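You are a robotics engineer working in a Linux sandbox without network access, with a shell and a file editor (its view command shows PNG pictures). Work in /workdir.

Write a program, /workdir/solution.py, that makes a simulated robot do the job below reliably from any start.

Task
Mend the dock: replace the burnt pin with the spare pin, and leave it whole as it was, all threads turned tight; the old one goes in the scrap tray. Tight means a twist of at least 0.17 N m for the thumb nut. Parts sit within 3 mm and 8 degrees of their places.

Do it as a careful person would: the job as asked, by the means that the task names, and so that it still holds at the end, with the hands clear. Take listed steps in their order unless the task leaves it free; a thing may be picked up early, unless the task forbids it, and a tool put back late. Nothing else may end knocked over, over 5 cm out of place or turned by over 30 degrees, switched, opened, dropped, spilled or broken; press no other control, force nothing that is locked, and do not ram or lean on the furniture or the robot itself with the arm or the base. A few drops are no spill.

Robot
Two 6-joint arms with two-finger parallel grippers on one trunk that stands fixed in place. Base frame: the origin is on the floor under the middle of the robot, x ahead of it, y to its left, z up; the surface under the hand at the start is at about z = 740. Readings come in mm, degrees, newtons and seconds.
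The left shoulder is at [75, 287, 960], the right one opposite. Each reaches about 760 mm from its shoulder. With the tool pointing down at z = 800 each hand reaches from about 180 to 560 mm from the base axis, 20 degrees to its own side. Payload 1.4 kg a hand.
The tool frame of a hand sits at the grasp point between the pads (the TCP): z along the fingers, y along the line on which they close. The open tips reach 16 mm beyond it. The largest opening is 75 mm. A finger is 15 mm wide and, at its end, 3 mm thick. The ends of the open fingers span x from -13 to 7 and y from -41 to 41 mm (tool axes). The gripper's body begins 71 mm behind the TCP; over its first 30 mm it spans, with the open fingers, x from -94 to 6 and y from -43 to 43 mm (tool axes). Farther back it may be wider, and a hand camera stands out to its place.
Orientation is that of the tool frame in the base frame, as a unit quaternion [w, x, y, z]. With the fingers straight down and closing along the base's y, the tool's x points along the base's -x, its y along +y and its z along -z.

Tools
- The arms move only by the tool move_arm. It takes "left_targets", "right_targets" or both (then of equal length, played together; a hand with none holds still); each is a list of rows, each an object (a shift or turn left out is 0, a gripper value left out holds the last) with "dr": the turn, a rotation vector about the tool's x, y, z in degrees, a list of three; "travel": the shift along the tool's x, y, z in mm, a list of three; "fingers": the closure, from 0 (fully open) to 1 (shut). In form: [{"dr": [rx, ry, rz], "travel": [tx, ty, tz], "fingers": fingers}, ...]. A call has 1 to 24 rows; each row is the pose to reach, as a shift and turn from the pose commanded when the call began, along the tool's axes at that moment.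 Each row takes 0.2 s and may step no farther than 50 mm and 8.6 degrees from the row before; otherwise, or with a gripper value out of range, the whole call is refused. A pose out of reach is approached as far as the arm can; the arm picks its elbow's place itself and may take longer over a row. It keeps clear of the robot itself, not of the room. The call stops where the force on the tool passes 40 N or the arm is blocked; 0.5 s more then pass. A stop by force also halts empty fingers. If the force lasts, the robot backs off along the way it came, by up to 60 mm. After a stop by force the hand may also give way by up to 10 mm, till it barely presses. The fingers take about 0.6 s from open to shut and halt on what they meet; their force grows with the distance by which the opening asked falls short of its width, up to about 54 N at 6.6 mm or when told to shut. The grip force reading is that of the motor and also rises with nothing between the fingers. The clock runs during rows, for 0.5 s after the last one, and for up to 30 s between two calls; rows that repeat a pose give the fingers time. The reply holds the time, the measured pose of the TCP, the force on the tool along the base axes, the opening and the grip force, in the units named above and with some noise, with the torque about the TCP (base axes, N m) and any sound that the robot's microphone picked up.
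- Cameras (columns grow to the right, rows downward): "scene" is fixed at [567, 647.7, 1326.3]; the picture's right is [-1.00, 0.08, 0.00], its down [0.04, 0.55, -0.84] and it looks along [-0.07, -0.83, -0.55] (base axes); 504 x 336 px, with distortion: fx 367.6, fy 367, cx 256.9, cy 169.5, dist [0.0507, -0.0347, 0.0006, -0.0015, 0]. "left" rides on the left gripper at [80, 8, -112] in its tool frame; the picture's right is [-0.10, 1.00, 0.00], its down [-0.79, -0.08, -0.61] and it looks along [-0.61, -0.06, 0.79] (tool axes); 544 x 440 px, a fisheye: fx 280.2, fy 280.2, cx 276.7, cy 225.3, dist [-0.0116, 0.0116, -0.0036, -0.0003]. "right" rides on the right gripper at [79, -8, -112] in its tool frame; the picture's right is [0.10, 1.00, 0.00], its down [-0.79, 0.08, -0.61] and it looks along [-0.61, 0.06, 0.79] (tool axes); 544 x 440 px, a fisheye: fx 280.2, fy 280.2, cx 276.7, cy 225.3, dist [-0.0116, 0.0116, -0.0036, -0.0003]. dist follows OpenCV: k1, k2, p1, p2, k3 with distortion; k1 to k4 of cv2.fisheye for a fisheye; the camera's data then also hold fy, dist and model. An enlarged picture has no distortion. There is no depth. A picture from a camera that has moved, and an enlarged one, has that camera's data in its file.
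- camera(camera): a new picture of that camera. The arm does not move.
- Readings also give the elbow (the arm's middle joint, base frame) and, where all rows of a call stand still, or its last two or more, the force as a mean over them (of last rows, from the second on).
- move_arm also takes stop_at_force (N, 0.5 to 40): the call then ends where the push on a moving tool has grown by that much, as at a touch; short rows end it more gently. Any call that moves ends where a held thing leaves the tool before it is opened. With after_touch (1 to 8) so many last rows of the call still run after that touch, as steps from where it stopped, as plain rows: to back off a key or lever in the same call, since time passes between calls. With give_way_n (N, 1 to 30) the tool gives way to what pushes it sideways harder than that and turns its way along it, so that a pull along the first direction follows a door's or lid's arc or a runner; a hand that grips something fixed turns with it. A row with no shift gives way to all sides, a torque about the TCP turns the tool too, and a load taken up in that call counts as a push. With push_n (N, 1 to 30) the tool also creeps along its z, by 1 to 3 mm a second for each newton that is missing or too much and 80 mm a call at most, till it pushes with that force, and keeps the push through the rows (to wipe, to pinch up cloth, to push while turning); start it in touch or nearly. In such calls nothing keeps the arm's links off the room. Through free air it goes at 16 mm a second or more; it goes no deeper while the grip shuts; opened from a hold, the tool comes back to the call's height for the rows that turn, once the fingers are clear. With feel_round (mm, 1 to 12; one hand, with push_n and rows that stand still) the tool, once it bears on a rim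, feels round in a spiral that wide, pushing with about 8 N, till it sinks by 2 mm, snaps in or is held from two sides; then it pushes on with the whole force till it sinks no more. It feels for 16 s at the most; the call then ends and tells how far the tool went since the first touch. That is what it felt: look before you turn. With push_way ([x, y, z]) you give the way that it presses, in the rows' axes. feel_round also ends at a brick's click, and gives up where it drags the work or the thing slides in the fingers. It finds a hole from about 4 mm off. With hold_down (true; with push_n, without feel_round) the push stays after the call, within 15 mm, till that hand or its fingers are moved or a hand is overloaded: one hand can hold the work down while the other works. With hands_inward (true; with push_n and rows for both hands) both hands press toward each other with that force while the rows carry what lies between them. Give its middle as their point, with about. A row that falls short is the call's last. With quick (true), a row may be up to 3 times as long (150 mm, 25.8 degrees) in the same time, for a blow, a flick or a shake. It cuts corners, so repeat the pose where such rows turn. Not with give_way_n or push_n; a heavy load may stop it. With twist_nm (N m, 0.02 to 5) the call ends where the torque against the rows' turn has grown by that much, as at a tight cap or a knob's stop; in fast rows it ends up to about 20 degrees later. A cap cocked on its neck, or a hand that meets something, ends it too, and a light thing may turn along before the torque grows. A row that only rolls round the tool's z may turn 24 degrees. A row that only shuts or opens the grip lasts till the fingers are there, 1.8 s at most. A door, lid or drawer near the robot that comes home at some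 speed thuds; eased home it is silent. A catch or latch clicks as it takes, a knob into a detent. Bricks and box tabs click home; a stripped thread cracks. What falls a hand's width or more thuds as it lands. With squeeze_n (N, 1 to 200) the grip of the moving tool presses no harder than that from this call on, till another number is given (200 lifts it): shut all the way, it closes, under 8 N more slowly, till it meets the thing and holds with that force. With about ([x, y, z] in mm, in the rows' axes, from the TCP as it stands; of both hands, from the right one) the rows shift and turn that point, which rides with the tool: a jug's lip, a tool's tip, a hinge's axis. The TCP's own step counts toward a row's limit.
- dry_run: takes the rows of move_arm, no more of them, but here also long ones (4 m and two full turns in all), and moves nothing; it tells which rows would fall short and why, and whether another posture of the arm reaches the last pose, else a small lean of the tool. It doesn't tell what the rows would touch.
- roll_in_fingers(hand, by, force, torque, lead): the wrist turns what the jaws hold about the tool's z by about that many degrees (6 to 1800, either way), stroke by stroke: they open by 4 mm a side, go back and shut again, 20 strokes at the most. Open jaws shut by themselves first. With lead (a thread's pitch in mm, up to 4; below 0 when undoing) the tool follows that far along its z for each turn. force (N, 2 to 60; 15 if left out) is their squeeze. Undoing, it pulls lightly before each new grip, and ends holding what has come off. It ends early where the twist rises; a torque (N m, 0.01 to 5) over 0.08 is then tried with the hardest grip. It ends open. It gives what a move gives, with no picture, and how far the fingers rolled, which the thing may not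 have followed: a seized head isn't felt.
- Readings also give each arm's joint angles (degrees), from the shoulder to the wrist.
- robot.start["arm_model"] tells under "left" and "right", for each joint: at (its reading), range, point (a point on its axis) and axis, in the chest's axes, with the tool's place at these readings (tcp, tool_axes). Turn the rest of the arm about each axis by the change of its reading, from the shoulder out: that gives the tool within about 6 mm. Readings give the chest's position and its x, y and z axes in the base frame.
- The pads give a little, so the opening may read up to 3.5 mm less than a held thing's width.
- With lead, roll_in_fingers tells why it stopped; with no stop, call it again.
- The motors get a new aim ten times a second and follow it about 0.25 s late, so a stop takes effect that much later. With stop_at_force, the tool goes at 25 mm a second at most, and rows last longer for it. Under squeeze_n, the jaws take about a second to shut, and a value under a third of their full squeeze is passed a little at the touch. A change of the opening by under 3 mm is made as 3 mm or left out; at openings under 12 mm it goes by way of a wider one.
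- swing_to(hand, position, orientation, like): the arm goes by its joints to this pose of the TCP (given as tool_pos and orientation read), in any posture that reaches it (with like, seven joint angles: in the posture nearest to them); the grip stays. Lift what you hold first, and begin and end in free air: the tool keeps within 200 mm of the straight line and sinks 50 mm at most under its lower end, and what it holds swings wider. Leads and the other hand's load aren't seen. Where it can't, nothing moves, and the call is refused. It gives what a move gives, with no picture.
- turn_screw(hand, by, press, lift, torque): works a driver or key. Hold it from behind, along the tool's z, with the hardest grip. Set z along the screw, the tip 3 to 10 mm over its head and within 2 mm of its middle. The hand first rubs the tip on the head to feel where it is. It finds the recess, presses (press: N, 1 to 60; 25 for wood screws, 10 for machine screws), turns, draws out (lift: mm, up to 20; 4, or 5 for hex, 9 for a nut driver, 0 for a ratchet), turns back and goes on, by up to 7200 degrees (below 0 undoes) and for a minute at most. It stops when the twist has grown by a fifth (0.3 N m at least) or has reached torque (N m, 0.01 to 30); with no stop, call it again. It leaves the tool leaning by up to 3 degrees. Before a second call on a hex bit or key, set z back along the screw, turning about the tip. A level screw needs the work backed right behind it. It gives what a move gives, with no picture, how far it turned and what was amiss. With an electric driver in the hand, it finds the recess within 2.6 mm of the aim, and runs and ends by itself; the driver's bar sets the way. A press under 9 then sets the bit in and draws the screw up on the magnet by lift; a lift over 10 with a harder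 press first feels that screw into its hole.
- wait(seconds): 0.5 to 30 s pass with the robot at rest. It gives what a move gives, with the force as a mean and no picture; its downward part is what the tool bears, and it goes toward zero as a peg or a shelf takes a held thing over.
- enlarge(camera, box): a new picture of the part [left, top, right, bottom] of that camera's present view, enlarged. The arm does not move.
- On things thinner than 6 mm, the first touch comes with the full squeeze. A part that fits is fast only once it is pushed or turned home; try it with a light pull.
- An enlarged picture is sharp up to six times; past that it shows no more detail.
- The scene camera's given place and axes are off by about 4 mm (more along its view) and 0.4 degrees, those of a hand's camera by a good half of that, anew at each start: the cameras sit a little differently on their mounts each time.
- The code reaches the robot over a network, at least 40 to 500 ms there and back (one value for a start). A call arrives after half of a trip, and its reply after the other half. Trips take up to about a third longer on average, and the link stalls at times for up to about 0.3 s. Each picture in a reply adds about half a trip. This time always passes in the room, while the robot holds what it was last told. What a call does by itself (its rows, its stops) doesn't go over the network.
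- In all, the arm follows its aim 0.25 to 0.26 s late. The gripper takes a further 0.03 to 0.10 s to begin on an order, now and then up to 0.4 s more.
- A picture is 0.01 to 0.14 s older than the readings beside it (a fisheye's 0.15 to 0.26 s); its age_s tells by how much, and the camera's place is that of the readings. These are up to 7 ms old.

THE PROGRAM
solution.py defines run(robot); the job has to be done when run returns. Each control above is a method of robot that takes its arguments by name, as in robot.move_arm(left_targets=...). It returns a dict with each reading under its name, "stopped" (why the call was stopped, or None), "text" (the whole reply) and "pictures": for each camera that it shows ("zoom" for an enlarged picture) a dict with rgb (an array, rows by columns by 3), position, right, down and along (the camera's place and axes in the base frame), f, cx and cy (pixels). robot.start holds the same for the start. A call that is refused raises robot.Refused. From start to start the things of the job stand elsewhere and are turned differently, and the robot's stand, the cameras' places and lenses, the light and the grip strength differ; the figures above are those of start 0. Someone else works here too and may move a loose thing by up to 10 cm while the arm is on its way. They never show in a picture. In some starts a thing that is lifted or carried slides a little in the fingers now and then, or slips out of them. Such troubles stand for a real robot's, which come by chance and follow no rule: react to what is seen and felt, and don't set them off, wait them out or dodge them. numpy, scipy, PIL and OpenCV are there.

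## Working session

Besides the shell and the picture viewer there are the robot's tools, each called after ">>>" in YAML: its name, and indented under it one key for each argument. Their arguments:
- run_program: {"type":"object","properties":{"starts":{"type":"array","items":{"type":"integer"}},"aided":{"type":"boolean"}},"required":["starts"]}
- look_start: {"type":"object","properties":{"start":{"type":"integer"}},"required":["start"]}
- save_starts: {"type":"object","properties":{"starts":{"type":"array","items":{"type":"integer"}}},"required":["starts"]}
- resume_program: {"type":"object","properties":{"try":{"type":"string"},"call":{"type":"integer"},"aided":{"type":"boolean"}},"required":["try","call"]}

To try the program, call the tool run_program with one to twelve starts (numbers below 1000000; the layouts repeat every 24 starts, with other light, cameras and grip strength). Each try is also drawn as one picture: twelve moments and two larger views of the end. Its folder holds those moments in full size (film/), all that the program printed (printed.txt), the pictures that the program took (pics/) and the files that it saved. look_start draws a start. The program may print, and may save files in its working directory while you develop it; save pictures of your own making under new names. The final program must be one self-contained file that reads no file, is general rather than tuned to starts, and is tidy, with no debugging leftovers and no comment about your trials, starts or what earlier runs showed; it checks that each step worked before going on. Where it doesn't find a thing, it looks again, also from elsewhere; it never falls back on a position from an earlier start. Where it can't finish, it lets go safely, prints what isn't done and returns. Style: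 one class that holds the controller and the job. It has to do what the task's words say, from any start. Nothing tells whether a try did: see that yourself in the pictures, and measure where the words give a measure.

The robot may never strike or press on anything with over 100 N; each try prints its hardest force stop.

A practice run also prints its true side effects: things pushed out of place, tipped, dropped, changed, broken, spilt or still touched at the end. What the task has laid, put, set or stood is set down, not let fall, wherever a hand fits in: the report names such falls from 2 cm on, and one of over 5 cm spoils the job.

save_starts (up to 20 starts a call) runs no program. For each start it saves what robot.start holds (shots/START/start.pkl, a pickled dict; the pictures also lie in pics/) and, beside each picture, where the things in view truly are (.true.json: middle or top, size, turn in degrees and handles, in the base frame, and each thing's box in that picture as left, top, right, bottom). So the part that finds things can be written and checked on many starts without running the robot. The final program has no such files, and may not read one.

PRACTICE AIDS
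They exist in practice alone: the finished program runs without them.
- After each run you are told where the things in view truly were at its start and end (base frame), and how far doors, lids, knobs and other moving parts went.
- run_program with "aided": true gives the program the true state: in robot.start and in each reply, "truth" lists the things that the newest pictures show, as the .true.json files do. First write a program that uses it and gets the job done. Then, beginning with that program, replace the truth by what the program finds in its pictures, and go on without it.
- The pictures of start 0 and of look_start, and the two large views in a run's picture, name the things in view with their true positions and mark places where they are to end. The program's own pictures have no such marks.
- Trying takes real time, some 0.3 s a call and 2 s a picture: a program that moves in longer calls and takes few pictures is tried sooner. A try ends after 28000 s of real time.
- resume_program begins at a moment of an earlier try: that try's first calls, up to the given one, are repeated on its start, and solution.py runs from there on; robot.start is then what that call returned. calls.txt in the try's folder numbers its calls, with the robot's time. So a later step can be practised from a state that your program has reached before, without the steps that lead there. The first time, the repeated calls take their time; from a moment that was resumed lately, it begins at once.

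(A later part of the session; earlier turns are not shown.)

```bash
cd /workdir; cat src/b_arm.py src/c_things.py dev/dbg.py dev/mk.py
```

```text
# ---------------------------------------------------------------- the arms

JOINTS = [0, 1, 3, 4, 5, 6]
ELBOW, WRIST = 2, 3
PER_ROW = np.array([4.0, 3.0, 5.0, 6.0, 6.0, 20.0])
REMAINDER = spread(2.0, 2.0, 1.6, 0.3, 0.3, 0.3)
PAD = np.array([-1.0, 0.0, 10.0])


@lru_cache(None)
def gripper(width, colour=OTHER, margin=0.0):
    solids = [block((-94, 9), (-45 - width / 2, 45 + width / 2), (-230, -55), OTHER),
              block((68, 104), (-22, 22), (-140, -103), OTHER)]
    for side in (-1, 1):
        sections = [[(x, side * (width / 2 + y), z) for x, y in (
            (front + margin, -margin), (back - margin, -margin), (front + margin, thick + margin), (back, 3 + margin))]
            for z, front, back, thick in ((16 + margin, 6, -6.4, 2.95), (-11.7, 6.15, -27.1, 7.7), (-55, 7, -69, 25))]
        solids += [hull(sections[0] + sections[1], colour), hull(sections[1] + sections[2], colour)]
    return shape_of(*solids)


def read_pose(reading, name):
    return pose(Rotation.from_quat(np.roll(reading[name + "_orientation"], -1)).as_matrix(), reading[name + "_tool_pos"])


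def arm_of(name, start):
    """An arm's joints, with a Kalman filter for the difference between its readings and its true pose.

    The state holds six joint offsets, a shift of the whole arm, and a remainder that is
    valid only near the place of the last look. The lead is how far the command runs ahead of the soft arm."""
    model, camera, read = start["arm_model"][name], start["pictures"][name], read_pose(start, name)
    chest = frame_of(start["chest axes"], start["chest position"])
    covariance = spread(5, 1, 1, 4, 4, 4, 30, 30, 15, *[0] * 6)
    covariance[9:, 9:] = REMAINDER
    return Record(name=name, home=np.array(model["at"])[JOINTS], range=np.array(model["range"])[JOINTS],
                  tool=chest @ frame_of(model["tool_axes"], model["tcp"]),
                  points=apply(chest, np.array(model["point"])[JOINTS]),
                  axes=unit(np.array(model["axis"])[JOINTS] @ chest[:3, :3].T),
                  mount=inv(read) @ frame_of([camera[axis] for axis in ("right", "down", "along")], camera["position"]),
                  state=np.zeros(15), covariance=covariance, anchor=read, command=read, lead=np.zeros(6),
                  calibrated=False)


def links(arm, joints):
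    """The tool's pose as it is read at these joint angles, and how it moves with each joint (base axes)."""
    total, points, axes = pose(position=0 * joints[..., :3]), [], []
    rotations = np.moveaxis(turn(arm.axes * (joints - arm.home)[..., None]), -3, 0)
    for point, axis, rotation in zip(arm.points, arm.axes, rotations):
        points.append(total[..., :3, :3] @ point + total[..., :3, 3])
        axes.append(total[..., :3, :3] @ axis)
        total = total @ pose(rotation, point - rotation @ point)
    tool, points, axes = total @ arm.tool, np.stack(points, -2), np.stack(axes, -2)
    moves = np.concatenate([np.radians(np.cross(axes, tool[..., None, :3, 3] - points)), axes], -1)
    return tool, np.swapaxes(moves, -1, -2)


def solve(arm, goals, seeds, limits):
    """Joint angles for poses of the tool as it is read, and how far they miss them."""
    stack, weight = goals.shape[:-2], np.array([1, 1, 1, 3, 3, 3.0])
    joints = np.broadcast_to(seeds, stack + (6,)).reshape(-1, 6).copy()
    goals, misses, busy = goals.reshape(-1, 4, 4), np.zeros(len(joints)), np.arange(len(joints))
    for _ in range(30):
        if not len(busy):
            break
        tools, moves = links(arm, joints[busy])
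        miss, moves = offset(goals[busy], tools) * weight, moves * weight[:, None]
        across = np.swapaxes(moves, 1, 2)
        step = np.linalg.solve(across @ moves + 0.02 * np.eye(6), across @ miss[..., None])[..., 0]
        ahead = np.clip(joints[busy] + step / np.maximum(1, np.abs(step).max(1, keepdims=True) / 20), *limits.T)
        moving = np.abs(ahead - joints[busy]).max(1) > 0.004
        joints[busy], misses[busy] = ahead, size(miss)
        busy = busy[moving]
    return joints.reshape(stack + (6,)), misses.reshape(stack)


def nearness(arm, tools):
    away = (tools - arm.anchor)[..., :3, :]
    return np.exp(-((size(away[..., 3]) + 150 * size(away[..., 2])) / 170) ** 2)[..., None]


def rough_pose(arm, joints):
    return shift(*arm.state[6:9]) @ links(arm, joints + arm.state[:6])[0]


def true_pose(arm, joints):
    tools = rough_pose(arm, joints)
    return displaced(tools, arm.state[9:] * nearness(arm, tools))


def radial(arm, points):
    """The heading from an arm's shoulder to points."""
    return bearing(points - arm.points[0] - arm.state[6:9])


def swivel(arm, tools):
    """How far the heading of the tool is turned from the radial one."""
    return wrap(bearing(tools[..., :3, 1]) - 90 - radial(arm, tools[..., :3, 3]))


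def joints_for(arm, goals, margin=1.5):
    """The joint readings at which the tool truly has these poses, and how far they miss them."""
    rough = shift(*-arm.state[6:9]) @ displaced(goals, -arm.state[9:] * nearness(arm, goals))
    limits = arm.range + arm.state[:6, None] + margin * np.outer([1, 1, 4, 1, 1, 1], [1, -1])
    seeds = arm.home + np.zeros(goals.shape[:-2] + (6,))
    seeds[..., 0] += arm.axes[0, 2] * wrap(radial(arm, goals[..., :3, 3]) - radial(arm, arm.tool[:3, 3]))
    seeds[..., 5] += arm.axes[5, 2] * (swivel(arm, goals) - swivel(arm, arm.tool))
    joints, misses = solve(arm, rough, np.clip(seeds, *limits.T), limits)
    return joints - arm.state[:6], misses


def strain(arm, tools):
    """How badly poses suit an arm: infinite out of reach, and high where it is stretched, folded or twisted."""
    joints, misses = joints_for(arm, tools, 2.5)
    lean = np.degrees(np.arcsin(np.clip(np.cross(tools[..., :3, 1], UP)[..., None, :] @ tools[..., :3, 2:3], -1, 1)))
    cost = (2 * ramp(joints[..., ELBOW], 60, 10) ** 2 + ramp(joints[..., ELBOW], 110, 150)
            + 0.5 * ramp(joints[..., WRIST], 80, 86) + (swivel(arm, tools) / 150) ** 2 + ((lean[..., 0, 0] - 15) / 35) ** 2)
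    return np.where(misses < 0.3, cost, np.inf)


def state_slopes(arm, joints):
    """How the tool moves, in its own axes, with each part of the filter's state."""
    tool, moves = links(arm, joints + arm.state[:6])
    return np.kron(np.eye(2), tool[:3, :3].T) @ np.c_[moves, np.eye(6, 3), np.eye(6)]


def predict(arm, joints, noise):
    """Carries the filter to these readings; gives the covariance of the tool's pose in its own axes."""
    tool = rough_pose(arm, joints)
    keep = np.r_[np.ones(9), np.repeat(nearness(arm, tool), 6)]
    arm.state, arm.covariance, arm.anchor = arm.state * keep, arm.covariance * np.outer(keep, keep), tool
    arm.covariance[9:, 9:] += REMAINDER * (1 + noise - keep[-1] ** 2)
    slopes = state_slopes(arm, joints)
    return slopes @ arm.covariance @ slopes.T


def correct(arm, joints, tool, covariance):
    """Takes over a pose of the tool that was fitted with what predict gave as its prior."""
    slopes = state_slopes(arm, joints)
    gain = arm.covariance @ slopes.T @ inv(slopes @ arm.covariance @ slopes.T)
    arm.covariance = arm.covariance - gain @ slopes @ arm.covariance + gain @ covariance @ gain.T
    for _ in range(4):
        arm.state = arm.state + gain @ twist_of(inv(true_pose(arm, joints)) @ tool)
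        arm.anchor = rough_pose(arm, joints)


def pad_at(points, heading, lean):
    """Tool poses with the middle of the pads over these points and the lowest fingertip level with them."""
    rotation = aim(heading, lean)
    drop = -(rotation @ (np.array([(6, 0, 16), (-6.4, 0, 16)]) - PAD).T)[..., 2, :].min(-1)
    return pose(rotation, points - rotation @ PAD + np.multiply.outer(drop, UP))


def paced(path, gentle=False):
    """Rows along a path of joint angles, as fast as the arm follows well; if gentle, with a slow start and end."""
    rows = np.r_[0, np.cumsum((np.abs(np.diff(path, axis=0)) / PER_ROW).max(1) + 1e-6)]
    share = np.linspace(0, 1, int(min(1.4 * rows[-1] + 3 if gentle else rows[-1] + 1, 23)) + 1)[1:]
    share = share ** 2 * (3 - 2 * share) if gentle else share
    return np.array([np.interp(rows[-1] * share, rows, joint) for joint in path.T]).T


# ---------------------------------------------------------------- the things, each in a frame at its foot

TABLE = 740.0
STUD_Y, LIVE_Y = 72.0, -23.0
STUD_TOP, SOCKET_TOP, THREAD, PITCH = 82.0, 38.0, 6.0, 1.0
BASE_TOP, TRAY_FLOOR, BOARD_TOP = 22.0, 4.0, 8.0


def pin(colour, tip):
    return shape_of(rod(7, 0, 32, colour, bevel=1.0), rod(3, 32, 44, tip, bevel=1.2))


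def post(y):
    angles, heights = grid(np.radians(np.arange(0, 360, 60)), (BASE_TOP, 54))
    return hull(np.c_[10 * np.cos(angles), y + 10 * np.sin(angles), heights], PALE), rod(3, 54, STUD_TOP, PALE, y, 1.0)


def socket(y):
    return lathe([(8.25, BASE_TOP), (10.5, BASE_TOP), (10.5, SOCKET_TOP), (8.25, SOCKET_TOP)], PALE, y)


DOCK = shape_of(block((-55, 55), (-100, 100), (0, 21.85), PALE, 1.25), *post(STUD_Y), *post(-STUD_Y),
                socket(0), socket(LIVE_Y))
BRIDGE = shape_of(block((-24, 24), (-86, 86), (0, 10), ORANGE))
RING = shape_of(lathe([(45.9, 0), (53.95, 0), (53.95, 16.9), (51.9, 19), (48.9, 19), (45.9, 15)], DARK),
                *[block((-12, 12), ys, (0, 6), DARK, 0.5) for ys in ((-84, -50), (50, 84))])
NUT = shape_of(rod(12.48, 14, 25, DARK), rod(7, 0, 14, BRASS))
TRAY = shape_of(*[block(xs, (-51, 51), (0, 35), RED) for xs in ((-45, -42), (42, 45))],
                *[block((-41, 41), ys, (0, 35), RED) for ys in ((-55, -52), (52, 55))],
                block((-43, 43), (-53, 53), (0, TRAY_FLOOR), RED))

ROUND_ABOUT = spin(np.arange(0, 360, 15.0))
UPRIGHT = [np.eye(4)]


def lying(radius, length):
    return shift(-length / 2, 0, radius) @ twist([0, 0, 0, 0, 90, 0])


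def thing_of(name, shape, colour, seat=None, entry=0.0, sites=None, sink=0.0, width=0.0, opening=0.0, rests=UPRIGHT):
    """A thing that can be moved.

    Its seat is its place in the dock, and it meets the dock at the height entry above that. Each site is a frame
    whose y is a line on which the fingers can close, with their tips lower by sink. Rests are the ways it can lie."""
    return Record(name=name, shape=shape, colour=colour, seat=seat, entry=entry, sites=sites, sink=sink, width=width,
                  opening=opening, rests=rests, round=all(solid.round for solid in shape.solids),
                  pose=None, last=None, seated=False)


def pin_of(name, colour, tip, y):
    return thing_of(name, pin(colour, tip), colour, shift(0, y, BASE_TOP), SOCKET_TOP - BASE_TOP,
                    ROUND_ABOUT @ shift(z=25.5), 5.5, 14, 28, UPRIGHT + [lying(7, 44)])


def nut_of(y):
    return thing_of("thumb nut", NUT, DARK, shift(0, y, 70), STUD_TOP - 70, ROUND_ABOUT @ shift(z=20), 4.5, 24, 42,
                    UPRIGHT + [lying(12.5, 25), shift(z=25) @ twist([0, 0, 0, 0, 180, 0])])


def ring_of():
    sites = np.concatenate([ROUND_ABOUT @ shift(0, y, 12.5) for y in (-50, 50)])
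    return thing_of("ring", RING, DARK, shift(z=64), STUD_TOP - 64, sites, 5, 7.5, 26)


def bridge_of():
    sites = np.concatenate([shift(0, np.arange(-60, 61, 15.0), 5) @ spin(yaw) for yaw in (-90, 90)])
    return thing_of("bridge", BRIDGE, ORANGE, shift(z=54), STUD_TOP - 54, sites, 3, 48, 68)


def grips_of(thing, placed):
    """The ways to grip a thing that lies so, as poses of the tool in its frame, and how far off its middle they are."""
    sites = placed @ thing.sites
    sites = sites[np.abs(sites[:, 2, 1]) < (0.13 if thing.round else 0.6)]
    index, leans = grid(np.arange(len(sites)), np.arange(-30, 46, 7.5))
    points, ways = sites[index, :3, 3], sites[index, :3, 1]
    tools = pad_at(-thing.sink * UP, bearing(ways) - 90, leans)
    tools = pose(turn(np.degrees(np.cross(tools[:, :3, 1], ways))), points) @ tools
    return inv(placed) @ tools, size(np.cross(apply(placed, thing.shape.centre) - points, ways)[:, 2:])


def tilt_of(placed):
    return angle_between(placed[..., :3, 2], UP)


def levelled(placed):
    return shift(*placed[:2, 3], TABLE) @ spin(bearing(placed[:3, 1]) - 90)


def unspun(placed):
    """The same pose of a round thing, spun about its own axis till its y is level."""
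    return placed @ spin(np.degrees(np.arctan2(placed[2, 1], placed[2, 0])) if tilt_of(placed) % 170 > 10 else 0.0)




# ================================================================ development wrapper
import pickle, time, traceback, base64, zlib
np.set_printoptions(precision=1, suppress=True, linewidth=220)
RESUME = None
LOG = []


class Counting:
    def __init__(s, robot, n=0):
        s.robot, s.n, s.start, s.Refused, s.truth = robot, n, robot.start, robot.Refused, {}
        s.note(robot.start)

    def note(s, r):
        for t in r.get('truth') or []:
            s.truth.setdefault(t['name'], [])
            s.truth[t['name']] = [u for u in r['truth'] if u['name'] == t['name']]

    def __getattr__(s, name):
        def call(**k):
            s.n += 1
            r = getattr(s.robot, name)(**k)
            s.note(r)
            if name == 'move_arm' and (r['stopped'] or 'out of reach' in r['text'] or 'ound' in r['text'] or 'hear' in r['text']):
                print('   !!', r['stopped'], '|', ' '.join(l for l in r['text'].split('\n') if not l.startswith(('left_', 'right_', 'chest', 'clock')))[:300])
            return r
        return call


_match = globals().get('_match', match)
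def match(pictures, shape, guess, covariance, others, riders=()):
    f = _match(pictures, shape, guess, covariance, others, riders)
    LOG.append((shape, f, guess))
    return f


def fs(f):
    return '%.2f/%d' % (f.share, f.count)


class Debug(DockMender):
    verbose = 1
    def say(s, *a):
        print('%4d %5.0f %4.0f %s' % (s.robot.n, s.reading['clock'], time.time() - s.t0, s.arm.name[0]), *a)

    def rel(s, p):
        return twist_of(inv(s.dock) @ p) if s.dock is not None else twist_of(p)

    def hl(s, t):
        return 'p%s h%.0f l%.0f' % (s.rel(t)[:3], bearing(t[:3, 1]) - 90, np.degrees(np.arcsin(np.cross(t[:3, 1], UP) @ t[:3, 2])))

    def force(s):
        return 'F%s T%s w%.1f' % (np.array(s.reading[s.arm.name + '_wrist_force']), s.reading[s.arm.name + '_ft_torque'], s.width())

    def state(s):
        return dict(arms=[dict(vars(a)) for a in s.arms], arm=s.arms.index(s.arm) if False else [a is s.arm for a in s.arms].index(True), dock=s.dock, hold=s.hold,
                    held=[t is s.held for t in s.things], things=[{k: v for k, v in vars(t).items() if k not in ('shape', 'sites', 'rests', 'seat', 'entry', 'sink', 'width', 'opening')} for t in s.things],
                    clear=np.packbits(s.clear), n=s.robot.n, step=s.step)

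    def restore(s, d):
        for a, v in zip(s.arms, d['arms']): vars(a).update(v)
        for t, v, h in zip(s.things, d['things'], d['held']):
            vars(t).update(v)
            if h: s.held = t
        s.arm, s.dock, s.hold, s.step = s.arms[d['arm']], d['dock'], d['hold'], d['step']
        s.clear = np.unpackbits(d['clear'])[:s.clear.size].reshape(s.clear.shape) > 0

    def snap(s, *a):
        super().snap(*a)
        s.shots.append(dict(s.state(), reading={k: v for k, v in s.reading.items() if k not in ('pictures', 'truth')}))

    def travel(s, goal, width=None):
        s.say('travel', s.hl(goal), 'q', joints_for(s.arm, goal)[0].round().astype(int))
        super().travel(goal, width)

    def take_bearings(s, wary):
        before = s.tool(); r = super().take_bearings(wary); f = LOG[-1][1]
        d = offset(s.tool(), before)
        if s.verbose > 1 or not r or size(d[:3]) > 2.5 or f.share < .7:
            s.say('  dock', len(s.pictures), fs(f), 'ok' if r else 'REFUSED', d, '' if r else twist_of(inv(LOG[-1][2]) @ f.pose))
        return r

    def measure_load(s):
        before = s.hold; n = len(LOG); super().measure_load()
        s.say('  load', [fs(f) for _, f, _ in LOG[n:]], offset(s.hold, before), 'at', s.rel(s.tool() @ s.hold))

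    def measure(s, thing, guess, *a, **k):
        r = super().measure(thing, guess, *a, **k)
        s.say('  measure', thing.name, fs(LOG[-1][1]), '%s by %s' % (s.rel(r.pose), offset(r.pose, guess)[:3]))
        return r

    def guesses(s, thing, *a):
        r = super().guesses(thing, *a)
        s.say('  guesses', thing.name, len(a[0]), [(round(float(c), 2), s.rel(p).round().astype(int).tolist()) for c, p in r[:2]])
        return r

    def calibrate(s):
        n = len(LOG); r = super().calibrate()
        s.say('calibrate', r, [fs(f) for _, f, _ in LOG[n:]], 'mount', twist_of(s.arm.mount), 'state', s.arm.state[:9], 'dock', None if s.dock is None else twist_of(s.dock))
        return r

    def right_way_round(s, p):
        r = super().right_way_round(p); s.say('  way', None if r is None else s.rel(r)); return r

    def plan(s, thing, places):
        t = time.time(); m = super().plan(thing, places)
        s.say('plan', thing.name, m.arm.name, 'final' if m.final else 'DETOUR', 'cost %.1f' % m.cost, '' if s.held else 'from ' + s.hl(thing.pose @ m.grip), 'to', s.hl(m.goal @ m.grip), '%.1fs' % (time.time() - t))
        return m

    def steer(s, goal, *a):
        m = super().steer(goal, *a); s.trace.append(m)
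        if s.verbose > 1: s.say('    steer', s.rel(goal)[:3], 'miss', m, 'lead', s.arm.lead, s.force())
        return m

    def lower(s, goal, *a):
        s.trace = []; r = super().lower(goal, *a)
        s.say('  lower', 'ok' if r else 'BLOCKED', len(s.trace), 'z', np.array([m[2] for m in s.trace]), 'miss', s.trace[-1], 'lead', s.arm.lead[:3], s.force())
        return r

    def press(s, goal, *a):
        s.trace = []; r = super().press(goal, *a)
        s.say('  press -> %.1f' % r, 'z', np.array([m[2] for m in s.trace]), 'miss', s.trace[-1], s.force())
        return r

    def feel(s, *a):
        r = super().feel(*a); s.say('  FEEL', r, s.force()); return r

    def rise(s, h):
        z = s.tool()[2, 3]; r = super().rise(h)
        if s.held or not r: s.say('  rise %.0f -> %.0f' % (h, s.tool()[2, 3] - z), r, s.force())
        return r

    def strokes_for(s, nut):
        r = super().strokes_for(nut); s.say('strokes', r[0].name, r[1], r[2][[0, -1]]); return r

    def follow(s, path, width=None, first=False, **k):
        r = super().follow(path, width, first, **k)
        if first and s.verbose > 1: s.say('    stroke', len(path), s.hl(s.tool()), s.force())
        return r

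    def insert(s, thing, goal):
        r = super().insert(thing, goal); s.say('  insert', r, s.rel(s.tool() @ s.hold)); return r

    def fingers(s, width, *a):
        if s.verbose > 1 and width: s.say('    before opening', s.hl(s.tool()), s.force())
        super().fingers(width, *a)
        if s.verbose > 1 and not width: s.say('    shut', s.hl(s.tool()), s.force())

    def steps(s):
        for i, (name, f, a) in enumerate(super().steps()):
            def g(*a, i=i, name=name, f=f):
                s.step = i
                pickle.dump(s.state(), open('state_%02d.pkl' % i, 'wb'))
                s.say('=====', i, name)
                try:
                    f(*a)
                finally:
                    pickle.dump(s.shots, open('looks.pkl', 'wb'))
            if s.step <= i <= s.last_step:
                yield name, g, a


def debug(robot, verbose=1, last_step=99):
    saved = pickle.loads(zlib.decompress(base64.b64decode(RESUME))) if RESUME else None
    proxy = Counting(robot, saved['n'] if saved else 0)
    if saved: proxy.start = saved['start']
    m = Debug(proxy); m.t0, m.shots, m.step, m.trace, m.verbose, m.last_step = time.time(), [], 0, [], verbose, last_step
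    if saved:
        m.restore(saved); m.reading = proxy.wait(seconds=0.5)
    else:
        pickle.dump({k: ({c: {a: b for a, b in p.items() if a != 'rgb'} for c, p in v.items()} if k == 'pictures' else v) for k, v in robot.start.items()}, open('start.pkl', 'wb'))
    return m


def run(robot):
    m = debug(robot, VERBOSE, LAST)
    m.work()
    m.say('END')
"""mk.py plain | mk.py debug [verbose] [last step] [run folder, step] [extra.py]"""
import sys,pickle,base64,zlib,ast,os
a=sys.argv[1:]
s=''.join(open(f'/workdir/src/{f}.py').read() for f in ('a_geo','b_arm','c_things','d_job'))
if a[0]=='debug':
    d=open('/workdir/dev/dbg.py').read()+f'\nVERBOSE, LAST = {a[1] if a[1:] else 1}, {a[2] if a[2:] else 99}\n'
    if a[3:] and a[3]!='-':
        st=pickle.load(open(f'/workdir/runs/{a[3]}/state_{int(a[4]):02d}.pkl','rb'))
        f=f'/workdir/runs/{a[3]}/start.pkl'
        if not os.path.exists(f): f=sorted(x for x in (f'/workdir/runs/{r}/start.pkl' for r in os.listdir('/workdir/runs') if r.split('_')[1]==a[3].split('_')[1]) if os.path.exists(x))[-1]
        st['start']=pickle.load(open(f,'rb'))
        d=d.replace('RESUME = None','RESUME = '+repr(base64.b64encode(zlib.compress(pickle.dumps(st)))))
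        print('resume at call',st['n'])
    s+=d
    if a[5:]: s+=open('/workdir/dev/'+a[5]).read()
ast.parse(s); open(os.environ.get('OUT','/workdir/solution.py'),'w').write(s); print(len(s.split('\n')),'lines')
```

>>> run_program:
  starts: [0,8]

```text
start 0: the program crashed; ended at 80 s after 50 calls; force stops 1, the hardest at 40 N; side effects: dock ring is still touched; dock nut is still touched; picture: runs/014_start0/film.png
truly, at the start (base frame, mm): spare pin middle [400.0, -263.0, 762.0], turned 66.0 degrees; insulating bridge middle [500.0, -150.0, 799.0], turned -90.0 degrees; dock ring middle [500.0, -150.0, 814.0], turned -90.0 degrees; thumb nut middle [500.0, -78.0, 823.0], turned -90.0 degrees; thumb nut middle [500.0, -222.0, 823.0], turned -90.0 degrees; dock scrap top [560.0, 150.0, 744.0], turned -90.0 degrees; spares board middle [540.0, -350.0, 750.0], turned -90.0 degrees; scrap tray middle [560.0, 150.0, 757.0], turned -90.0 degrees
truly, at the end (base frame, mm): blue pin middle [500.0, -173.0, 784.0], turned -90.0 degrees; spare pin middle [400.0, -263.0, 762.0], turned 66.0 degrees; insulating bridge middle [500.0, -150.0, 799.0], turned -90.0 degrees; dock ring middle [500.0, -150.0, 814.0], turned -90.0 degrees; thumb nut middle [500.0, -78.0, 823.0], turned -90.0 degrees; thumb nut middle [500.0, -222.0, 823.0], turned 111.0 degrees; burnt pin middle [500.0, -150.0, 784.0], turned -90.0 degrees; dock scrap top [560.0, 150.0, 744.0], turned -90.0 degrees; spares board middle [540.0, -350.0, 750.0], turned -90.0 degrees; leaflet middle [840.0, -110.0, 873.0], turned -107.0 degrees; scrap tray middle [560.0, 150.0, 757.0], turned -90.0 degrees
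4  0.3 -0.   0.1 -0. ] lead [ 0.4 -2.4 -3.3 -0.2  0.4 -0.2] F[ 0.3 -0.8  0. ] T[-0.01, 0.05, 0.01] w38.0
  46    71   91 r     steer [  0.5 -69.2 103.3] miss [-0.4 -0.3 -1.6 -0.   0.3 -0. ] lead [ 0.1 -2.6 -3.3 -0.2  0.5 -0.2] F[-0.3 -0.5  0.2] T[0.04, 0.0, -0.02] w38.0
  46    71   91 r   lower ok 4 z [-3.7 -0.2  0.3 -1.6] miss [-0.4 -0.3 -1.6 -0.   0.3 -0. ] lead [ 0.1 -2.6 -3.3] F[-0.3 -0.5  0.2] T[0.04, 0.0, -0.02] w38.0
  47    74   97 r     stroke 11 p[  0.5 -75.1 104.2] h-251 l11 F[-3.9  0.2  1.5] T[-0.08, -0.2, -0.04] w23.3
   !! stopped in row 12 (right hand): the arm was blocked (hand on something outside); the commanded pose is now the measured one | right joints allow a turn about the tool's z of: [60.0, -180.0] stops so far: 1 stopped in row 12 (right hand): the arm was blocked (hand on something outside); the commanded pose is now the measured one
  48    78  104 r     stroke 11 p[-14.5 -68.9 100.6] h-35 l12 F[1.4 0.6 4.1] T[-0.1, -0.1, 1.11] w38.3
Stopped: row 2 steps farther than a row can; nothing moved. Not done: take off thumb nut 1; take off thumb nut 2; take off the ring; take off the bridge; put the burnt pin in the scrap tray; fit the spare pin; fit the bridge; fit the ring; put on and tighten thumb nut 1; put on and tighten thumb nut 2.
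  49    78  104 r travel p[-234.6 -245.3  250. ] h-25 l10 q [-23  -6 107  72  91   1]
   !! stopped in row 9 (right hand): the force on the tool passed its limit at 40 N (the readings are from after the stop); the commanded pose is now the measured one | right joints allow a turn about the tool's z of: [70.0, -160.0] stops so far: 2, the hardest at 40 N stopped in row 9 (right hand): the force on the tool passed its limit at 40 N (the readings are from after the stop); the commanded pose is now the measured one
Traceback (most recent call last):
  File "solution.py", line 1639, in run
    m.work()
    ~~~~~~^^
  File "solution.py", line 1457, in work
    self.travel(self.rest_pose(self.arm))
    ~~~~~~~~~~~^^^^^^^^^^^^^^^^^^^^^^^^^^
  File "solution.py", line 1536, in travel
    super().travel(goal, width)
    ~~~~~~~~~~~~~~^^^^^^^^^^^^^
  File "solution.py", line 808, in travel
    raise InterruptedError("the arm was stopped on its way")
InterruptedError: the arm was stopped on its way

start 8: the program ran to its end; ended at 98 s after 50 calls; force stops 0; side effects: none; picture: runs/014_start8/film.png
truly, at the start (base frame, mm): spare pin middle [414.0, -224.0, 762.0], turned 175.0 degrees; insulating bridge middle [500.0, -50.0, 799.0], turned -90.0 degrees; dock ring middle [500.0, -50.0, 814.0], turned -90.0 degrees; thumb nut middle [500.0, 22.0, 823.0], turned -90.0 degrees; thumb nut middle [500.0, -122.0, 823.0], turned -90.0 degrees; dock scrap top [560.0, 250.0, 744.0], turned -90.0 degrees; scrap tray middle [560.0, 250.0, 757.0], turned -90.0 degrees; spares board middle [540.0, -250.0, 750.0], turned -90.0 degrees
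truly, at the end (base frame, mm): spare pin middle [414.0, -224.0, 762.0], turned 175.0 degrees; insulating bridge middle [500.0, -50.0, 799.0], turned -90.0 degrees; dock ring middle [500.0, -50.0, 814.0], turned -90.0 degrees; thumb nut middle [500.0, 22.0, 823.0], turned -90.0 degrees; thumb nut middle [500.0, -122.0, 823.0], turned 100.0 degrees; dock scrap top [560.0, 250.0, 744.0], turned -90.0 degrees; scrap tray middle [560.0, 250.0, 757.0], turned -90.0 degrees; spares board middle [540.0, -250.0, 750.0], turned -90.0 degrees
 robot's body; short by 11.0 mm and 2.0 degrees; another posture of the arm reaches the last pose)
DRY 15 830 270 every row is in reach
DRY 15 830 300 right hand would fall short: row 11 (row 11: the arm can't take that pose from this posture; short by 13.0 mm and 1.0 degrees; no clear posture reaches the last pose from here; it does with the tool turned by [14.0, 5.0, 3.0] degrees about the base axes)
  38    66   82 r ===== 1 take off thumb nut 1
  38    66   83 r strokes right 11 [-85.3 134.7]
  38    66   83 r travel p[ -0.1 -69.1 133.4] h-85 l11 q [ 21  47  62  71  99 108]
  41    77   91 r   dock 1 0.83/231 ok [ 0.6  1.9  0.9  0.  -0.   0. ] 
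  42    77   93 r   dock 2 0.87/624 ok [ 0.4 -0.6 -0.5  0.3  0.2 -0.1] 
  43    81   95 r     steer [ -0.1 -69.1 115.4] miss [ 0.7 -2.4 -3.6 -0.6 -0.1 -0.2] lead [ 0.5 -1.7 -3.3 -0.4 -0.1 -0.2] F[-0.4 -0.7  0. ] T[0.0, 0.0, 0.03] w38.0
  44    82   96 r     steer [ -0.1 -69.1 111.4] miss [-0.6 -0.7 -0.  -0.2  0.4 -0.1] lead [ 0.1 -2.2 -3.3 -0.5  0.2 -0.3] F[ 0.6  0.4 -0.2] T[0.0, 0.02, 0.04] w38.0
  45    84   97 r     steer [ -0.1 -69.1 107.4] miss [ 0.3 -0.2  0.6 -0.1 -0.   0.2] lead [ 0.3 -2.3 -3.1 -0.6  0.2 -0.1] F[1.3 1.3 0.1] T[0.02, 0.02, 0.02] w38.0
  46    85   98 r     steer [ -0.1 -69.1 103.4] miss [-0.2 -0.1 -1.6 -0.1 -0.   0.2] lead [ 0.2 -2.3 -3.1 -0.6  0.2  0.1] F[0.  0.7 1.5] T[0.0, 0.02, 0.03] w38.0
  46    85   98 r   lower ok 4 z [-3.6 -0.   0.6 -1.6] miss [-0.2 -0.1 -1.6 -0.1 -0.   0.2] lead [ 0.2 -2.3 -3.1] F[0.  0.7 1.5] T[0.0, 0.02, 0.03] w38.0
  47    88  103 r     stroke 11 p[  0.5 -72.3 104.4] h-239 l11 F[-2.7 -0.8  0.5] T[0.09, 0.04, -0.01] w23.8
   !! stopped in row 12 (right hand): the arm was blocked (hand on something outside); the commanded pose is now the measured one | right joints allow a turn about the tool's z of: [50.0, -190.0] stops so far: 1 stopped in row 12 (right hand): the arm was blocked (hand on something outside); the commanded pose is now the measured one
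  48    92  110 r     stroke 11 p[-14.9 -69.3 100.1] h-33 l11 F[ 1.  -1.7  5.6] T[-0.15, 0.39, 1.08] w37.8
Stopped: row 2 steps farther than a row can; nothing moved. Not done: take off thumb nut 1; take off thumb nut 2; take off the ring; take off the bridge; put the burnt pin in the scrap tray; fit the spare pin; fit the bridge; fit the ring; put on and tighten thumb nut 1; put on and tighten thumb nut 2.
  49    92  111 r travel p[-218.5 -366.2  250. ] h-25 l10 q [-29  -7 108  66  88  -4]
  50    98  119 r END
```

```bash
cd /workdir; cat runs/014_start0/printed.txt | cut -c1-420 | head -120
```

```text
   0     0    0 r ===== 0 look at the dock
   0     0    0 l travel p[290.  409.9 990. ] h25 l10 q [-26  -3 105  69  90  -1]
   1     5    3 r travel p[ 289.8 -410.1  990. ] h-25 l10 q [-25  -3 105  69  90  -1]
   2     9    7 r travel p[ 403.7 -122.8  956. ] h26 l15 q [27 21 84 60 90  1]
   6    16   16 r   guesses bridge 3533 [(0.44, [492, -160, 794, 1, -1, 6]), (0.43, [494, -160, 792, 1, -2, 6])]
   6    16   16 r calibrate True ['0.89/254', '0.94/232', '0.93/235'] mount [  79.9   -7.  -110.8  -30.4  -27.7   80.9] state [ -0.2  -0.3  -0.2  -3.3  -1.5   0.2 -11.7  -9.3   0.4] dock [ 506.3 -148.7  740.     0.     0.     4.1]
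   6    16   16 r travel p[-234.6 -245.3  250. ] h-25 l10 q [-22  -2 104  72  92   2]
   7    22   21 l travel p[-76.7  78.5 175.2] h-45 l30 q [46 40 68 42 90  1]
  11    30   31 l   guesses bridge 2711 [(0.35, [514, -176, 797, 3, 0, 3]), (0.32, [516, -180, 795, 0, -1, 0])]
  11    30   31 l calibrate True ['0.86/254', '0.92/252', '0.92/252'] mount [  78.9    6.5 -107.6  -28.4  -31.3   91.8] state [-1.6  0.3  0.2  3.9  0.6  1.5  3.5 -9.3  0.2] dock [ 506.3 -148.7  740.     0.     0.     4.1]
  13    32   36 l   dock 1 0.88/260 ok [-0.  -0.1  0.   0.  -0.  -0. ] 
  14    32   38 l   dock 2 0.93/991 ok [ 0.1 -0.1 -0.8 -0.   0.1 -0.2] 
  14    32   39 l   way None
  14    32   39 l   guesses scrap tray 2330 [(0.52, [48, 292, 1, 0, 0, 90]), (0.45, [60, 295, -2, 0, 0, 3])]
  14    32   39 l   guesses spare pin 158 [(0.74, [-102, -105, 11, 63, 73, -61]), (0.7, [-102, -105, 12, 62, 73, -63])]
  15    32   41 l   measure spare pin 0.67/82 [-103.4  -91.4   18.9   71.1  -59.7   80. ] by [-2.3 13.8  7.8]
  15    32   41 l   measure spare pin 0.68/81 [-103.   -92.4   18.    70.5  -59.7   79.7] by [-2.3 12.5  6.3]
  15    32   41 l   measure spare pin 0.94/133 [ -99.1 -116.3   -2.2   -1.1   -0.3  -11.7] by [ 2.9 -8.5 -4. ]
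  15    32   41 l   measure spare pin 0.67/83 [-102.7  -93.4   17.    68.3  -58.2   80.7] by [-2.3 11.5  7.4]
  15    32   41 l travel p[-91.8   7.8 122.8] h-5 l40 q [ 59  52  59  37 120  44]
  18    39   47 l   dock 1 0.93/315 ok [ 2.6 -0.  -2.2  1.2  0.6  0.2] 
  19    39   49 l   dock 2 0.96/883 ok [ 0.4  0.  -0.4 -0.   0.1 -0.1] 
  19    39   49 l   way None
  19    39   49 l   guesses scrap tray 2514 [(0.82, [69, 308, -4, -1, -1, -3]), (0.77, [65, 304, -2, 0, -1, 2])]
  20    39   51 l   measure scrap tray 0.91/125 [ 70.8 310.8  -4.8   0.2  -0.1  -0.1] by [ 1.7  3.3 -0.6]
  20    39   51 l   measure scrap tray 0.91/125 [ 70.  310.3  -4.5   0.2   0.    0.1] by [ 4.8  6.3 -2.3]
  20    39   51 l   measure scrap tray 0.90/125 [ 69.6 310.   -4.3   0.   -0.2 180. ] by [ 5.4  5.7 -2.7]
  20    39   51 l   measure scrap tray 0.69/101 [ 64.  300.7  -0.7  10.3   1.4  98.9] by [2.1 6.9 0.2]
  20    39   51 l travel p[-175.8  572.5  250. ] h25 l10 q [-25   0 100  65  90  -3]
  21    46   55 r travel p[-59.5  -8.9 199.1] h19 l15 q [21 31 75 63 92  1]
  24    52   61 r   dock 1 0.94/284 ok [ 3.1  2.8 -0.2 -0.1 -0.1 -0.1] 
  25    52   64 r   dock 2 0.96/941 ok [ 0.2  0.4 -0.8 -0.2  0.  -0.1] 
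  25    52   64 r   way [ 0.  -0.1 54.   0.   0.  -0. ]
  25    52   64 r travel p[-22.  -21.  147.2] h61 l15 q [ 17  40  71  61  81 -43]
  28    57   69 r   dock 1 0.96/365 ok [-1.4  1.5  0.4 -0.2  0.2  0.3] 
  29    57   71 r   dock 2 0.92/1126 ok [ 0.2  0.1 -0.7 -0.1 -0.2 -0. ] 
DRY 15 765 240 right hand would fall short: row 1, 2, 3, 4, 5, 6, 7, 8, 9, 10, 11 (row 1: the arm would meet the robot's body; short by 38.0 mm and 7.0 degrees; another posture of the arm reaches the last pose)
DRY 15 765 270 right hand would fall short: row 1, 2, 3, 4, 5, 6, 7, 8, 9, 10, 11 (row 1: the arm would meet the robot's body; short by 17.0 mm and 3.0 degrees; another posture of the arm reaches the last pose)
DRY 15 765 300 every row is in reach
DRY 30 765 240 right hand would fall short: row 1, 2, 3, 4, 5, 6, 7, 8, 9, 10, 11 (row 1: the arm would meet the robot's body; short by 71.0 mm and 13.0 degrees; another posture of the arm reaches the last pose)
DRY 30 765 270 right hand would fall short: row 1, 2, 3, 4, 5, 6, 7, 8, 9, 10, 11 (row 1: the arm would meet the robot's body; short by 46.0 mm and 9.0 degrees; another posture of the arm reaches the last pose)
DRY 30 765 300 right hand would fall short: row 1, 2, 3, 4 (row 1: the arm would meet the robot's body; short by 15.0 mm and 3.0 degrees; another posture of the arm reaches the last pose)
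DRY 15 830 240 every row is in reach
DRY 15 830 270 every row is in reach
DRY 15 830 300 right hand would fall short: row 11 (row 11: the arm can't take that pose from this posture; short by 12.0 mm and 0.0 degrees; no clear posture reaches the last pose from here; it does with the tool turned by [14.0, 5.0, 3.0] degrees about the base axes)
  38    57   76 r ===== 1 take off thumb nut 1
  38    57   77 r strokes right 11 [-96.6 123.4]
  38    57   77 r travel p[  0.5 -69.2 133.3] h-97 l11 q [  9  48  61  79 101 106]
  41    65   84 r   dock 1 0.78/216 ok [ 2.4  1.7  0.2 -0.2 -0.3  0.1] 
  42    65   86 r   dock 2 0.76/549 ok [-0.  -0.4 -0.8  0.2  0.2 -0.2] 
  43    68   88 r     steer [  0.5 -69.2 115.3] miss [-0.1 -1.9 -3.7 -0.2  0.4 -0.1] lead [-0.1 -1.4 -3.3 -0.2  0.3 -0.1] F[0.3 0.4 0.9] T[-0.03, 0.04, 0.02] w38.0
  44    69   89 r     steer [  0.5 -69.2 111.3] miss [ 0.6 -1.2 -0.2  0.   0.  -0.1] lead [ 0.4 -2.2 -3.4 -0.1  0.3 -0.2] F[0.8 0.2 1.1] T[0.02, -0.01, -0.01] w38.0
  45    70   90 r     steer [  0.5 -69.2 107.3] miss [ 0.  -0.4  0.3 -0.   0.1 -0. ] lead [ 0.4 -2.4 -3.3 -0.2  0.4 -0.2] F[ 0.3 -0.8  0. ] T[-0.01, 0.05, 0.01] w38.0
  46    71   91 r     steer [  0.5 -69.2 103.3] miss [-0.4 -0.3 -1.6 -0.   0.3 -0. ] lead [ 0.1 -2.6 -3.3 -0.2  0.5 -0.2] F[-0.3 -0.5  0.2] T[0.04, 0.0, -0.02] w38.0
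  46    71   91 r   lower ok 4 z [-3.7 -0.2  0.3 -1.6] miss [-0.4 -0.3 -1.6 -0.   0.3 -0. ] lead [ 0.1 -2.6 -3.3] F[-0.3 -0.5  0.2] T[0.04, 0.0, -0.02] w38.0
  47    74   97 r     stroke 11 p[  0.5 -75.1 104.2] h-251 l11 F[-3.9  0.2  1.5] T[-0.08, -0.2, -0.04] w23.3
   !! stopped in row 12 (right hand): the arm was blocked (hand on something outside); the commanded pose is now the measured one | right joints allow a turn about the tool's z of: [60.0, -180.0] stops so far: 1 stopped in row 12 (right hand): the arm was blocked (hand on something outside); the commanded pose is now the measured one
  48    78  104 r     stroke 11 p[-14.5 -68.9 100.6] h-35 l12 F[1.4 0.6 4.1] T[-0.1, -0.1, 1.11] w38.3
Stopped: row 2 steps farther than a row can; nothing moved. Not done: take off thumb nut 1; take off thumb nut 2; take off the ring; take off the bridge; put the burnt pin in the scrap tray; fit the spare pin; fit the bridge; fit the ring; put on and tighten thumb nut 1; put on and tighten thumb nut 2.
  49    78  104 r travel p[-234.6 -245.3  250. ] h-25 l10 q [-23  -6 107  72  91   1]
   !! stopped in row 9 (right hand): the force on the tool passed its limit at 40 N (the readings are from after the stop); the commanded pose is now the measured one | right joints allow a turn about the tool's z of: [70.0, -160.0] stops so far: 2, the hardest at 40 N stopped in row 9 (right hand): the force on the tool passed its limit at 40 N (the readings are from after the stop); the commanded pose is now the me
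Traceback (most recent call last):
  File "solution.py", line 1639, in run
    m.work()
    ~~~~~~^^
  File "solution.py", line 1457, in work
    self.travel(self.rest_pose(self.arm))
    ~~~~~~~~~~~^^^^^^^^^^^^^^^^^^^^^^^^^^
  File "solution.py", line 1536, in travel
    super().travel(goal, width)
    ~~~~~~~~~~~~~~^^^^^^^^^^^^^
  File "solution.py", line 808, in travel
    raise InterruptedError("the arm was stopped on its way")
InterruptedError: the arm was stopped on its way
```

View /workdir/runs/014_start0/film.png

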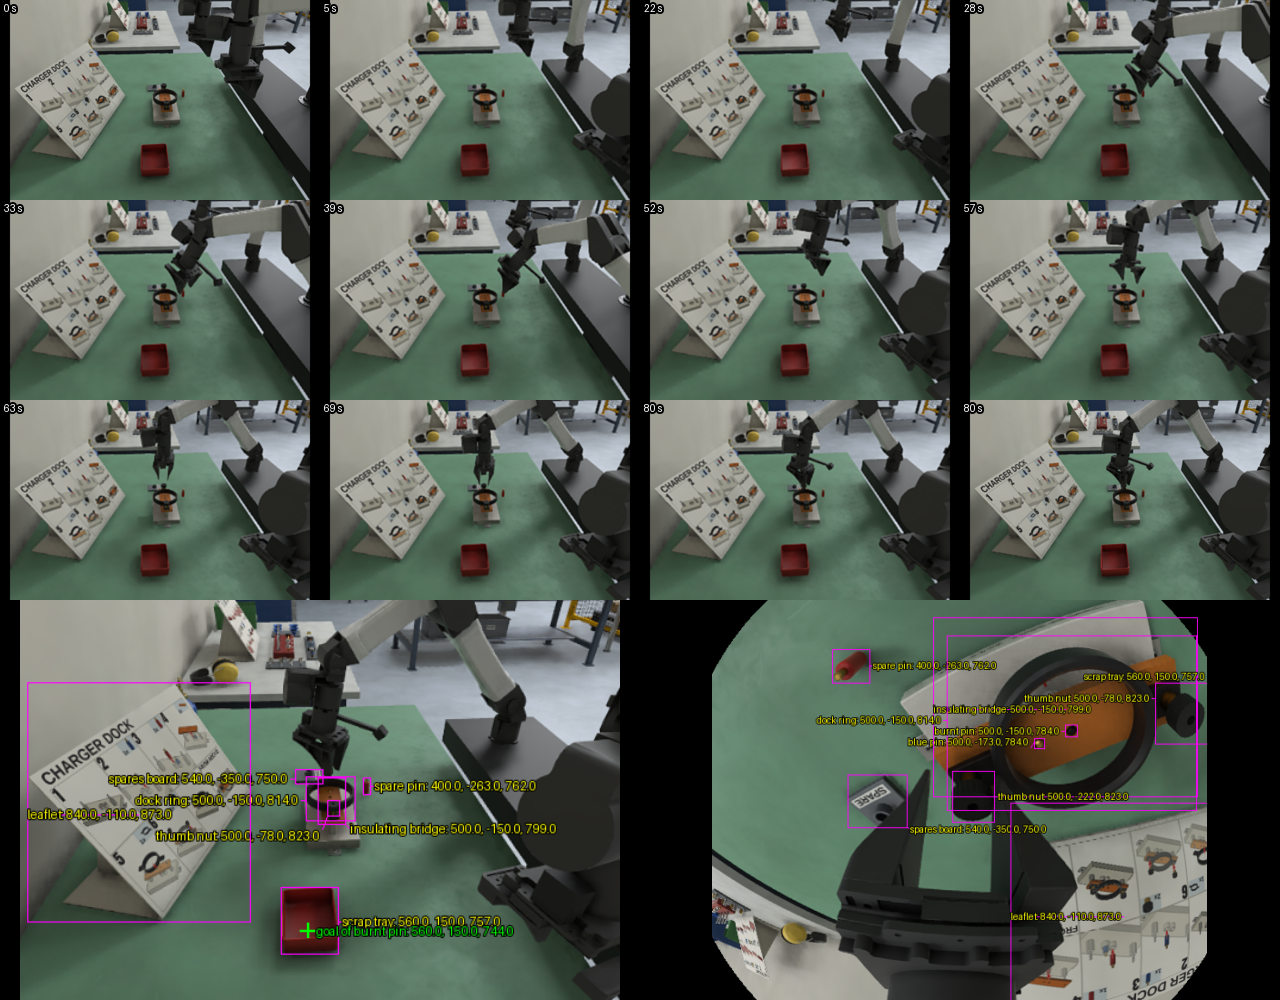

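```bash
cd /workdir; grep -n -A45 "===== 1" runs/013_start0/printed.txt | cut -c1-230; cat runs/014_start0/calls.txt | tail -8 | cut -c1-300
```

```text
30:  28    56   61 r ===== 1 take off thumb nut 1
31-  28    56   62 r strokes right 11 [-105.8  124.2]
32-  28    56   62 r travel p[  1.  -69.3 133.4] h-106 l11 q [  9  48  61  80 100 115]
33-  31    62   70 r   dock 1 0.76/233 ok [ 1.5  1.8 -0.2 -0.1 -0.1  0.2] 
34-  32    62   72 r   dock 2 0.63/492 ok [-0.2  0.3 -0.3  0.  -0.  -0.1] 
35-  33    65   73 r     steer [  1.  -69.3 111.4] miss [-0.9 -2.5 -4.2 -0.1  0.4 -0.2] lead [-0.7 -2.  -4.2 -0.   0.3 -0.1] F[0.6 0.4 0.6] T[-0.03, 0.03, 0.03] w38.0
36-  34    66   74 r     steer [  1.  -69.3 107.4] miss [-0.5  1.1 -1.1 -0.1  0.4 -0.1] lead [-1.1 -1.2 -4.5 -0.1  0.6 -0.2] F[-0.4  0.3  0.9] T[0.03, 0.01, 0.03] w38.0
37-  35    67   74 r     steer [  1.  -69.3 103.4] miss [ 0.9  0.2  3.   0.3 -0.8 -0. ] lead [-0.4 -1.  -3.6  0.1  0.  -0.2] F[-0.5  0.1  0. ] T[-0.02, -0.03, -0.02] w38.0
38-  36    67   75 r     steer [  1.  -69.3 103.4] miss [ 1.4  0.9  5.9  0.1 -0.5 -0. ] lead [ 0.8 -0.2 -1.8  0.2 -0.4 -0.2] F[ 1.2 -0.3  0. ] T[0.03, 0.0, -0.01] w38.0
39-  37    68   76 r     steer [  1.  -69.3 103.4] miss [ 0.6  0.2  4.4 -0.1 -0.   0.1] lead [ 1.2 -0.1 -0.5  0.1 -0.5 -0.2] F[-0.3 -0.4 -0.1] T[0.0, 0.04, -0.02] w38.0
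40-  38    69   77 r     steer [  1.  -69.3 103.4] miss [ 0.3  0.1  4.3 -0.1 -0.   0.1] lead [ 1.5  0.   0.8  0.1 -0.5 -0.1] F[-0.2  0.2  0.5] T[-0.02, 0.01, -0.01] w38.0
41-  38    69   77 r   lower ok 6 z [-4.2 -1.1  3.   5.9  4.4  4.3] miss [ 0.3  0.1  4.3 -0.1 -0.   0.1] lead [1.5 0.  0.8] F[-0.2  0.2  0.5] T[-0.02, 0.01, -0.01] w38.0
42-  39    70   79 r     shut p[  0.5 -68.8  99.8] h-106 l11 F[-0.2  0.  -1. ] T[0.2, 0.13, 0.03] w23.4
43-  40    73   86 r     before opening p[ -0.3 -73.1 100.5] h-239 l11 F[-3.6 -0.8  0.3] T[0.16, -0.16, -0.04] w23.4
44-  43    78   91 r     shut p[  0.9 -69.3 106. ] h-106 l11 F[-2.9 -0.2 -0.3] T[0.03, -0.27, -0.06] w23.5
45-  44    81   97 r     before opening p[  0.4 -72.6 107.5] h-240 l11 F[3.7 0.8 3.4] T[-0.14, 0.43, -0.03] w23.5
46-  47    86  103 r     shut p[  0.6 -68.9 104.2] h-106 l11 F[ 0.2  0.2 -1.2] T[0.06, 0.1, 0.02] w23.6
47-  48    89  110 r     before opening p[  0.7 -73.2 105.3] h-240 l12 F[ 3.6 -0.5  1.4] T[0.16, 0.51, -0.05] w23.6
48-  51    94  116 r     shut p[  0.5 -68.1 105.3] h-106 l11 F[-2.1  0.1  0.1] T[-0.01, -0.03, 0.01] w23.4
49-  52    97  121 r     before opening p[  0.3 -73.5 106.3] h-240 l11 F[-0.6  0.8  1. ] T[0.0, 0.25, -0.02] w23.4
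50-  55   102  126 r     shut p[  0.6 -69.9 105.5] h-106 l11 F[-1.7 -0.3  1.3] T[0.0, 0.04, 0.06] w23.6
51-  56   106  129 r     before opening p[  0.  -72.7 106.9] h-240 l12 F[2.4 1.2 2.3] T[0.0, 0.35, -0.07] w23.6
52-  59   111  133 r     shut p[  0.8 -68.9 105.7] h-106 l11 F[-0.3 -0.3  0.2] T[0.02, -0.04, 0.04] w23.4
53-  60   114  138 r     before opening p[ -0.5 -73.6 107.1] h-240 l11 F[-0.7 -0.5  0.3] T[0.06, 0.28, -0.08] w23.4
54-  63   119  143 r     shut p[  0.6 -69.5 107.3] h-106 l11 F[-0.7  0.1 -0.5] T[-0.02, -0.02, -0.01] w23.6
55-  64   122  147 r     before opening p[ -0.3 -73.3 107.8] h-240 l12 F[0.6 0.6 1.3] T[-0.01, 0.48, -0.09] w23.6
56-  67   127  152 r     shut p[  0.6 -68.7 107.9] h-106 l11 F[-1.2  0.7 -0.6] T[0.0, 0.03, 0.0] w23.4
57-  68   130  156 r     before opening p[  0.3 -73.2 108.6] h-240 l12 F[-0.7 -1.3  1.5] T[0.0, 0.06, -0.06] w23.3
58-  71   135  161 r     shut p[  0.6 -69.1 108.5] h-106 l11 F[-0.5 -0.3 -0.3] T[0.01, -0.05, 0.0] w23.6
59-  72   138  165 r     before opening p[ -0.6 -72.8 109.3] h-240 l12 F[-3.2  0.1  0. ] T[0.21, 0.19, -0.02] w23.8
60-  75   143  170 r     shut p[  0.5 -69.6 109.2] h-106 l11 F[-1.   0.5 -0.2] T[-0.02, -0.05, -0.04] w23.2
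61-  76   146  175 r     before opening p[ -0.2 -74.8 109.9] h-239 l11 F[-3.1  0.4 -0.4] T[0.03, 0.01, -0.07] w23.2
62-  78   149  179 r plan thumb nut right final cost 0.8 from p[ -3.4 -72.9 108.5] h19 l15 to p[-118.9   16.2   32.5] h19 l15 0.9s
63-  78   149  179 r travel p[ -3.4 -72.9 142.5] h19 l15 q [10 40 72 56 89 -9]
64-  81   154  185 r   dock 1 0.97/347 ok [-0.3  0.4  0.3  0.   0.   0.2] 
65-  82   154  188 r   dock 2 0.97/835 ok [ 0.3 -0.6 -0.7  0.1  0.  -0. ] 
66-  82   154  188 r   measure thumb nut 0.87/149 [ -0.2 -72.5  76.7   0.3  -0.2   0.4] by [-0.2 -0.5  0.7]
67-  83   157  190 r     steer [ -3.8 -73.6 117.2] miss [ 0.5 -0.5 -3.1 -0.3  0.3  0.1] lead [-0.3 -1.  -1.1 -0.2 -0.   0. ] F[1.7 0.3 0.4] T[-0.01, 0.06, 0.01] w42.2
68-  84   158  191 r     steer [ -3.8 -73.6 113.2] miss [-0.8 -0.6 -3.3  0.   0.5  0. ] lead [-0.9 -1.5 -2.1 -0.2  0.3  0.1] F[ 0.4 -1.1  0.7] T[-0.01, 0.0, 0.02] w42.2
69-  85   159  191 r     steer [ -3.8 -73.6 109.2] miss [ 1.1  0.9  0.6  0.1 -0.1  0. ] lead [-0.1 -0.8 -1.9 -0.1  0.2  0.1] F[-2.  -0.3 -0.6] T[-0.06, 0.02, -0.04] w42.2
70-  86   160  192 r     steer [ -3.8 -73.6 109.2] miss [ 0.9  0.5  0.5  0.2 -0.1  0. ] lead [ 0.6 -0.4 -1.8 -0.   0.1  0.1] F[-1.5 -0.7  0.8] T[0.04, 0.03, -0.01] w42.2
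71-  87   160  193 r     steer [ -3.8 -73.6 109.2] miss [-1.4 -0.2 -0.4  0.1  0.1  0. ] lead [-0.5 -0.6 -1.9  0.1  0.2  0.1] F[-1.4  0.2 -1.2] T[-0.02, -0.04, 0.04] w42.2
72-  88   161  194 r     steer [ -3.8 -73.6 109.2] miss [-1.4 -0.4 -0.4  0.1  0.1  0. ] lead [-1.7 -1.  -2.   0.1  0.3  0.1] F[0.3 0.6 0.4] T[0.04, -0.02, 0.01] w42.2
73-  89   162  194 r     steer [ -3.8 -73.6 109.2] miss [ 0.3  0.4  1.2  0.2 -0.2  0. ] lead [-1.4 -0.7 -1.6  0.3  0.2  0.1] F[-0.2  0.1  0.2] T[0.02, 0.0, -0.03] w42.2
74-  90   163  195 r     steer [ -3.8 -73.6 109.2] miss [ 0.4  0.1  1.6 -0.  -0.3  0.1] lead [-1.1 -0.6 -1.2  0.3 -0.1  0.2] F[ 0.5  0.6 -0.4] T[-0.02, -0.02, 0.03] w42.2
75-  90   163  195 r   lower ok 8 z [-3.1 -3.3  0.6  0.5 -0.4 -0.4  1.2  1.6] miss [ 0.4  0.1  1.6 -0.  -0.3  0.1] lead [-1.1 -0.6 -1.2] F[ 0.5  0.6 -0.4] T[-0.02, -0.02, 0.03] w42.2
42 65.5 s enlarge
43 68.0 s move_arm
44 69.2 s move_arm
45 70.2 s move_arm
46 71.2 s move_arm
47 74.4 s move_arm
48 77.9 s move_arm
49 80.4 s move_arm
```

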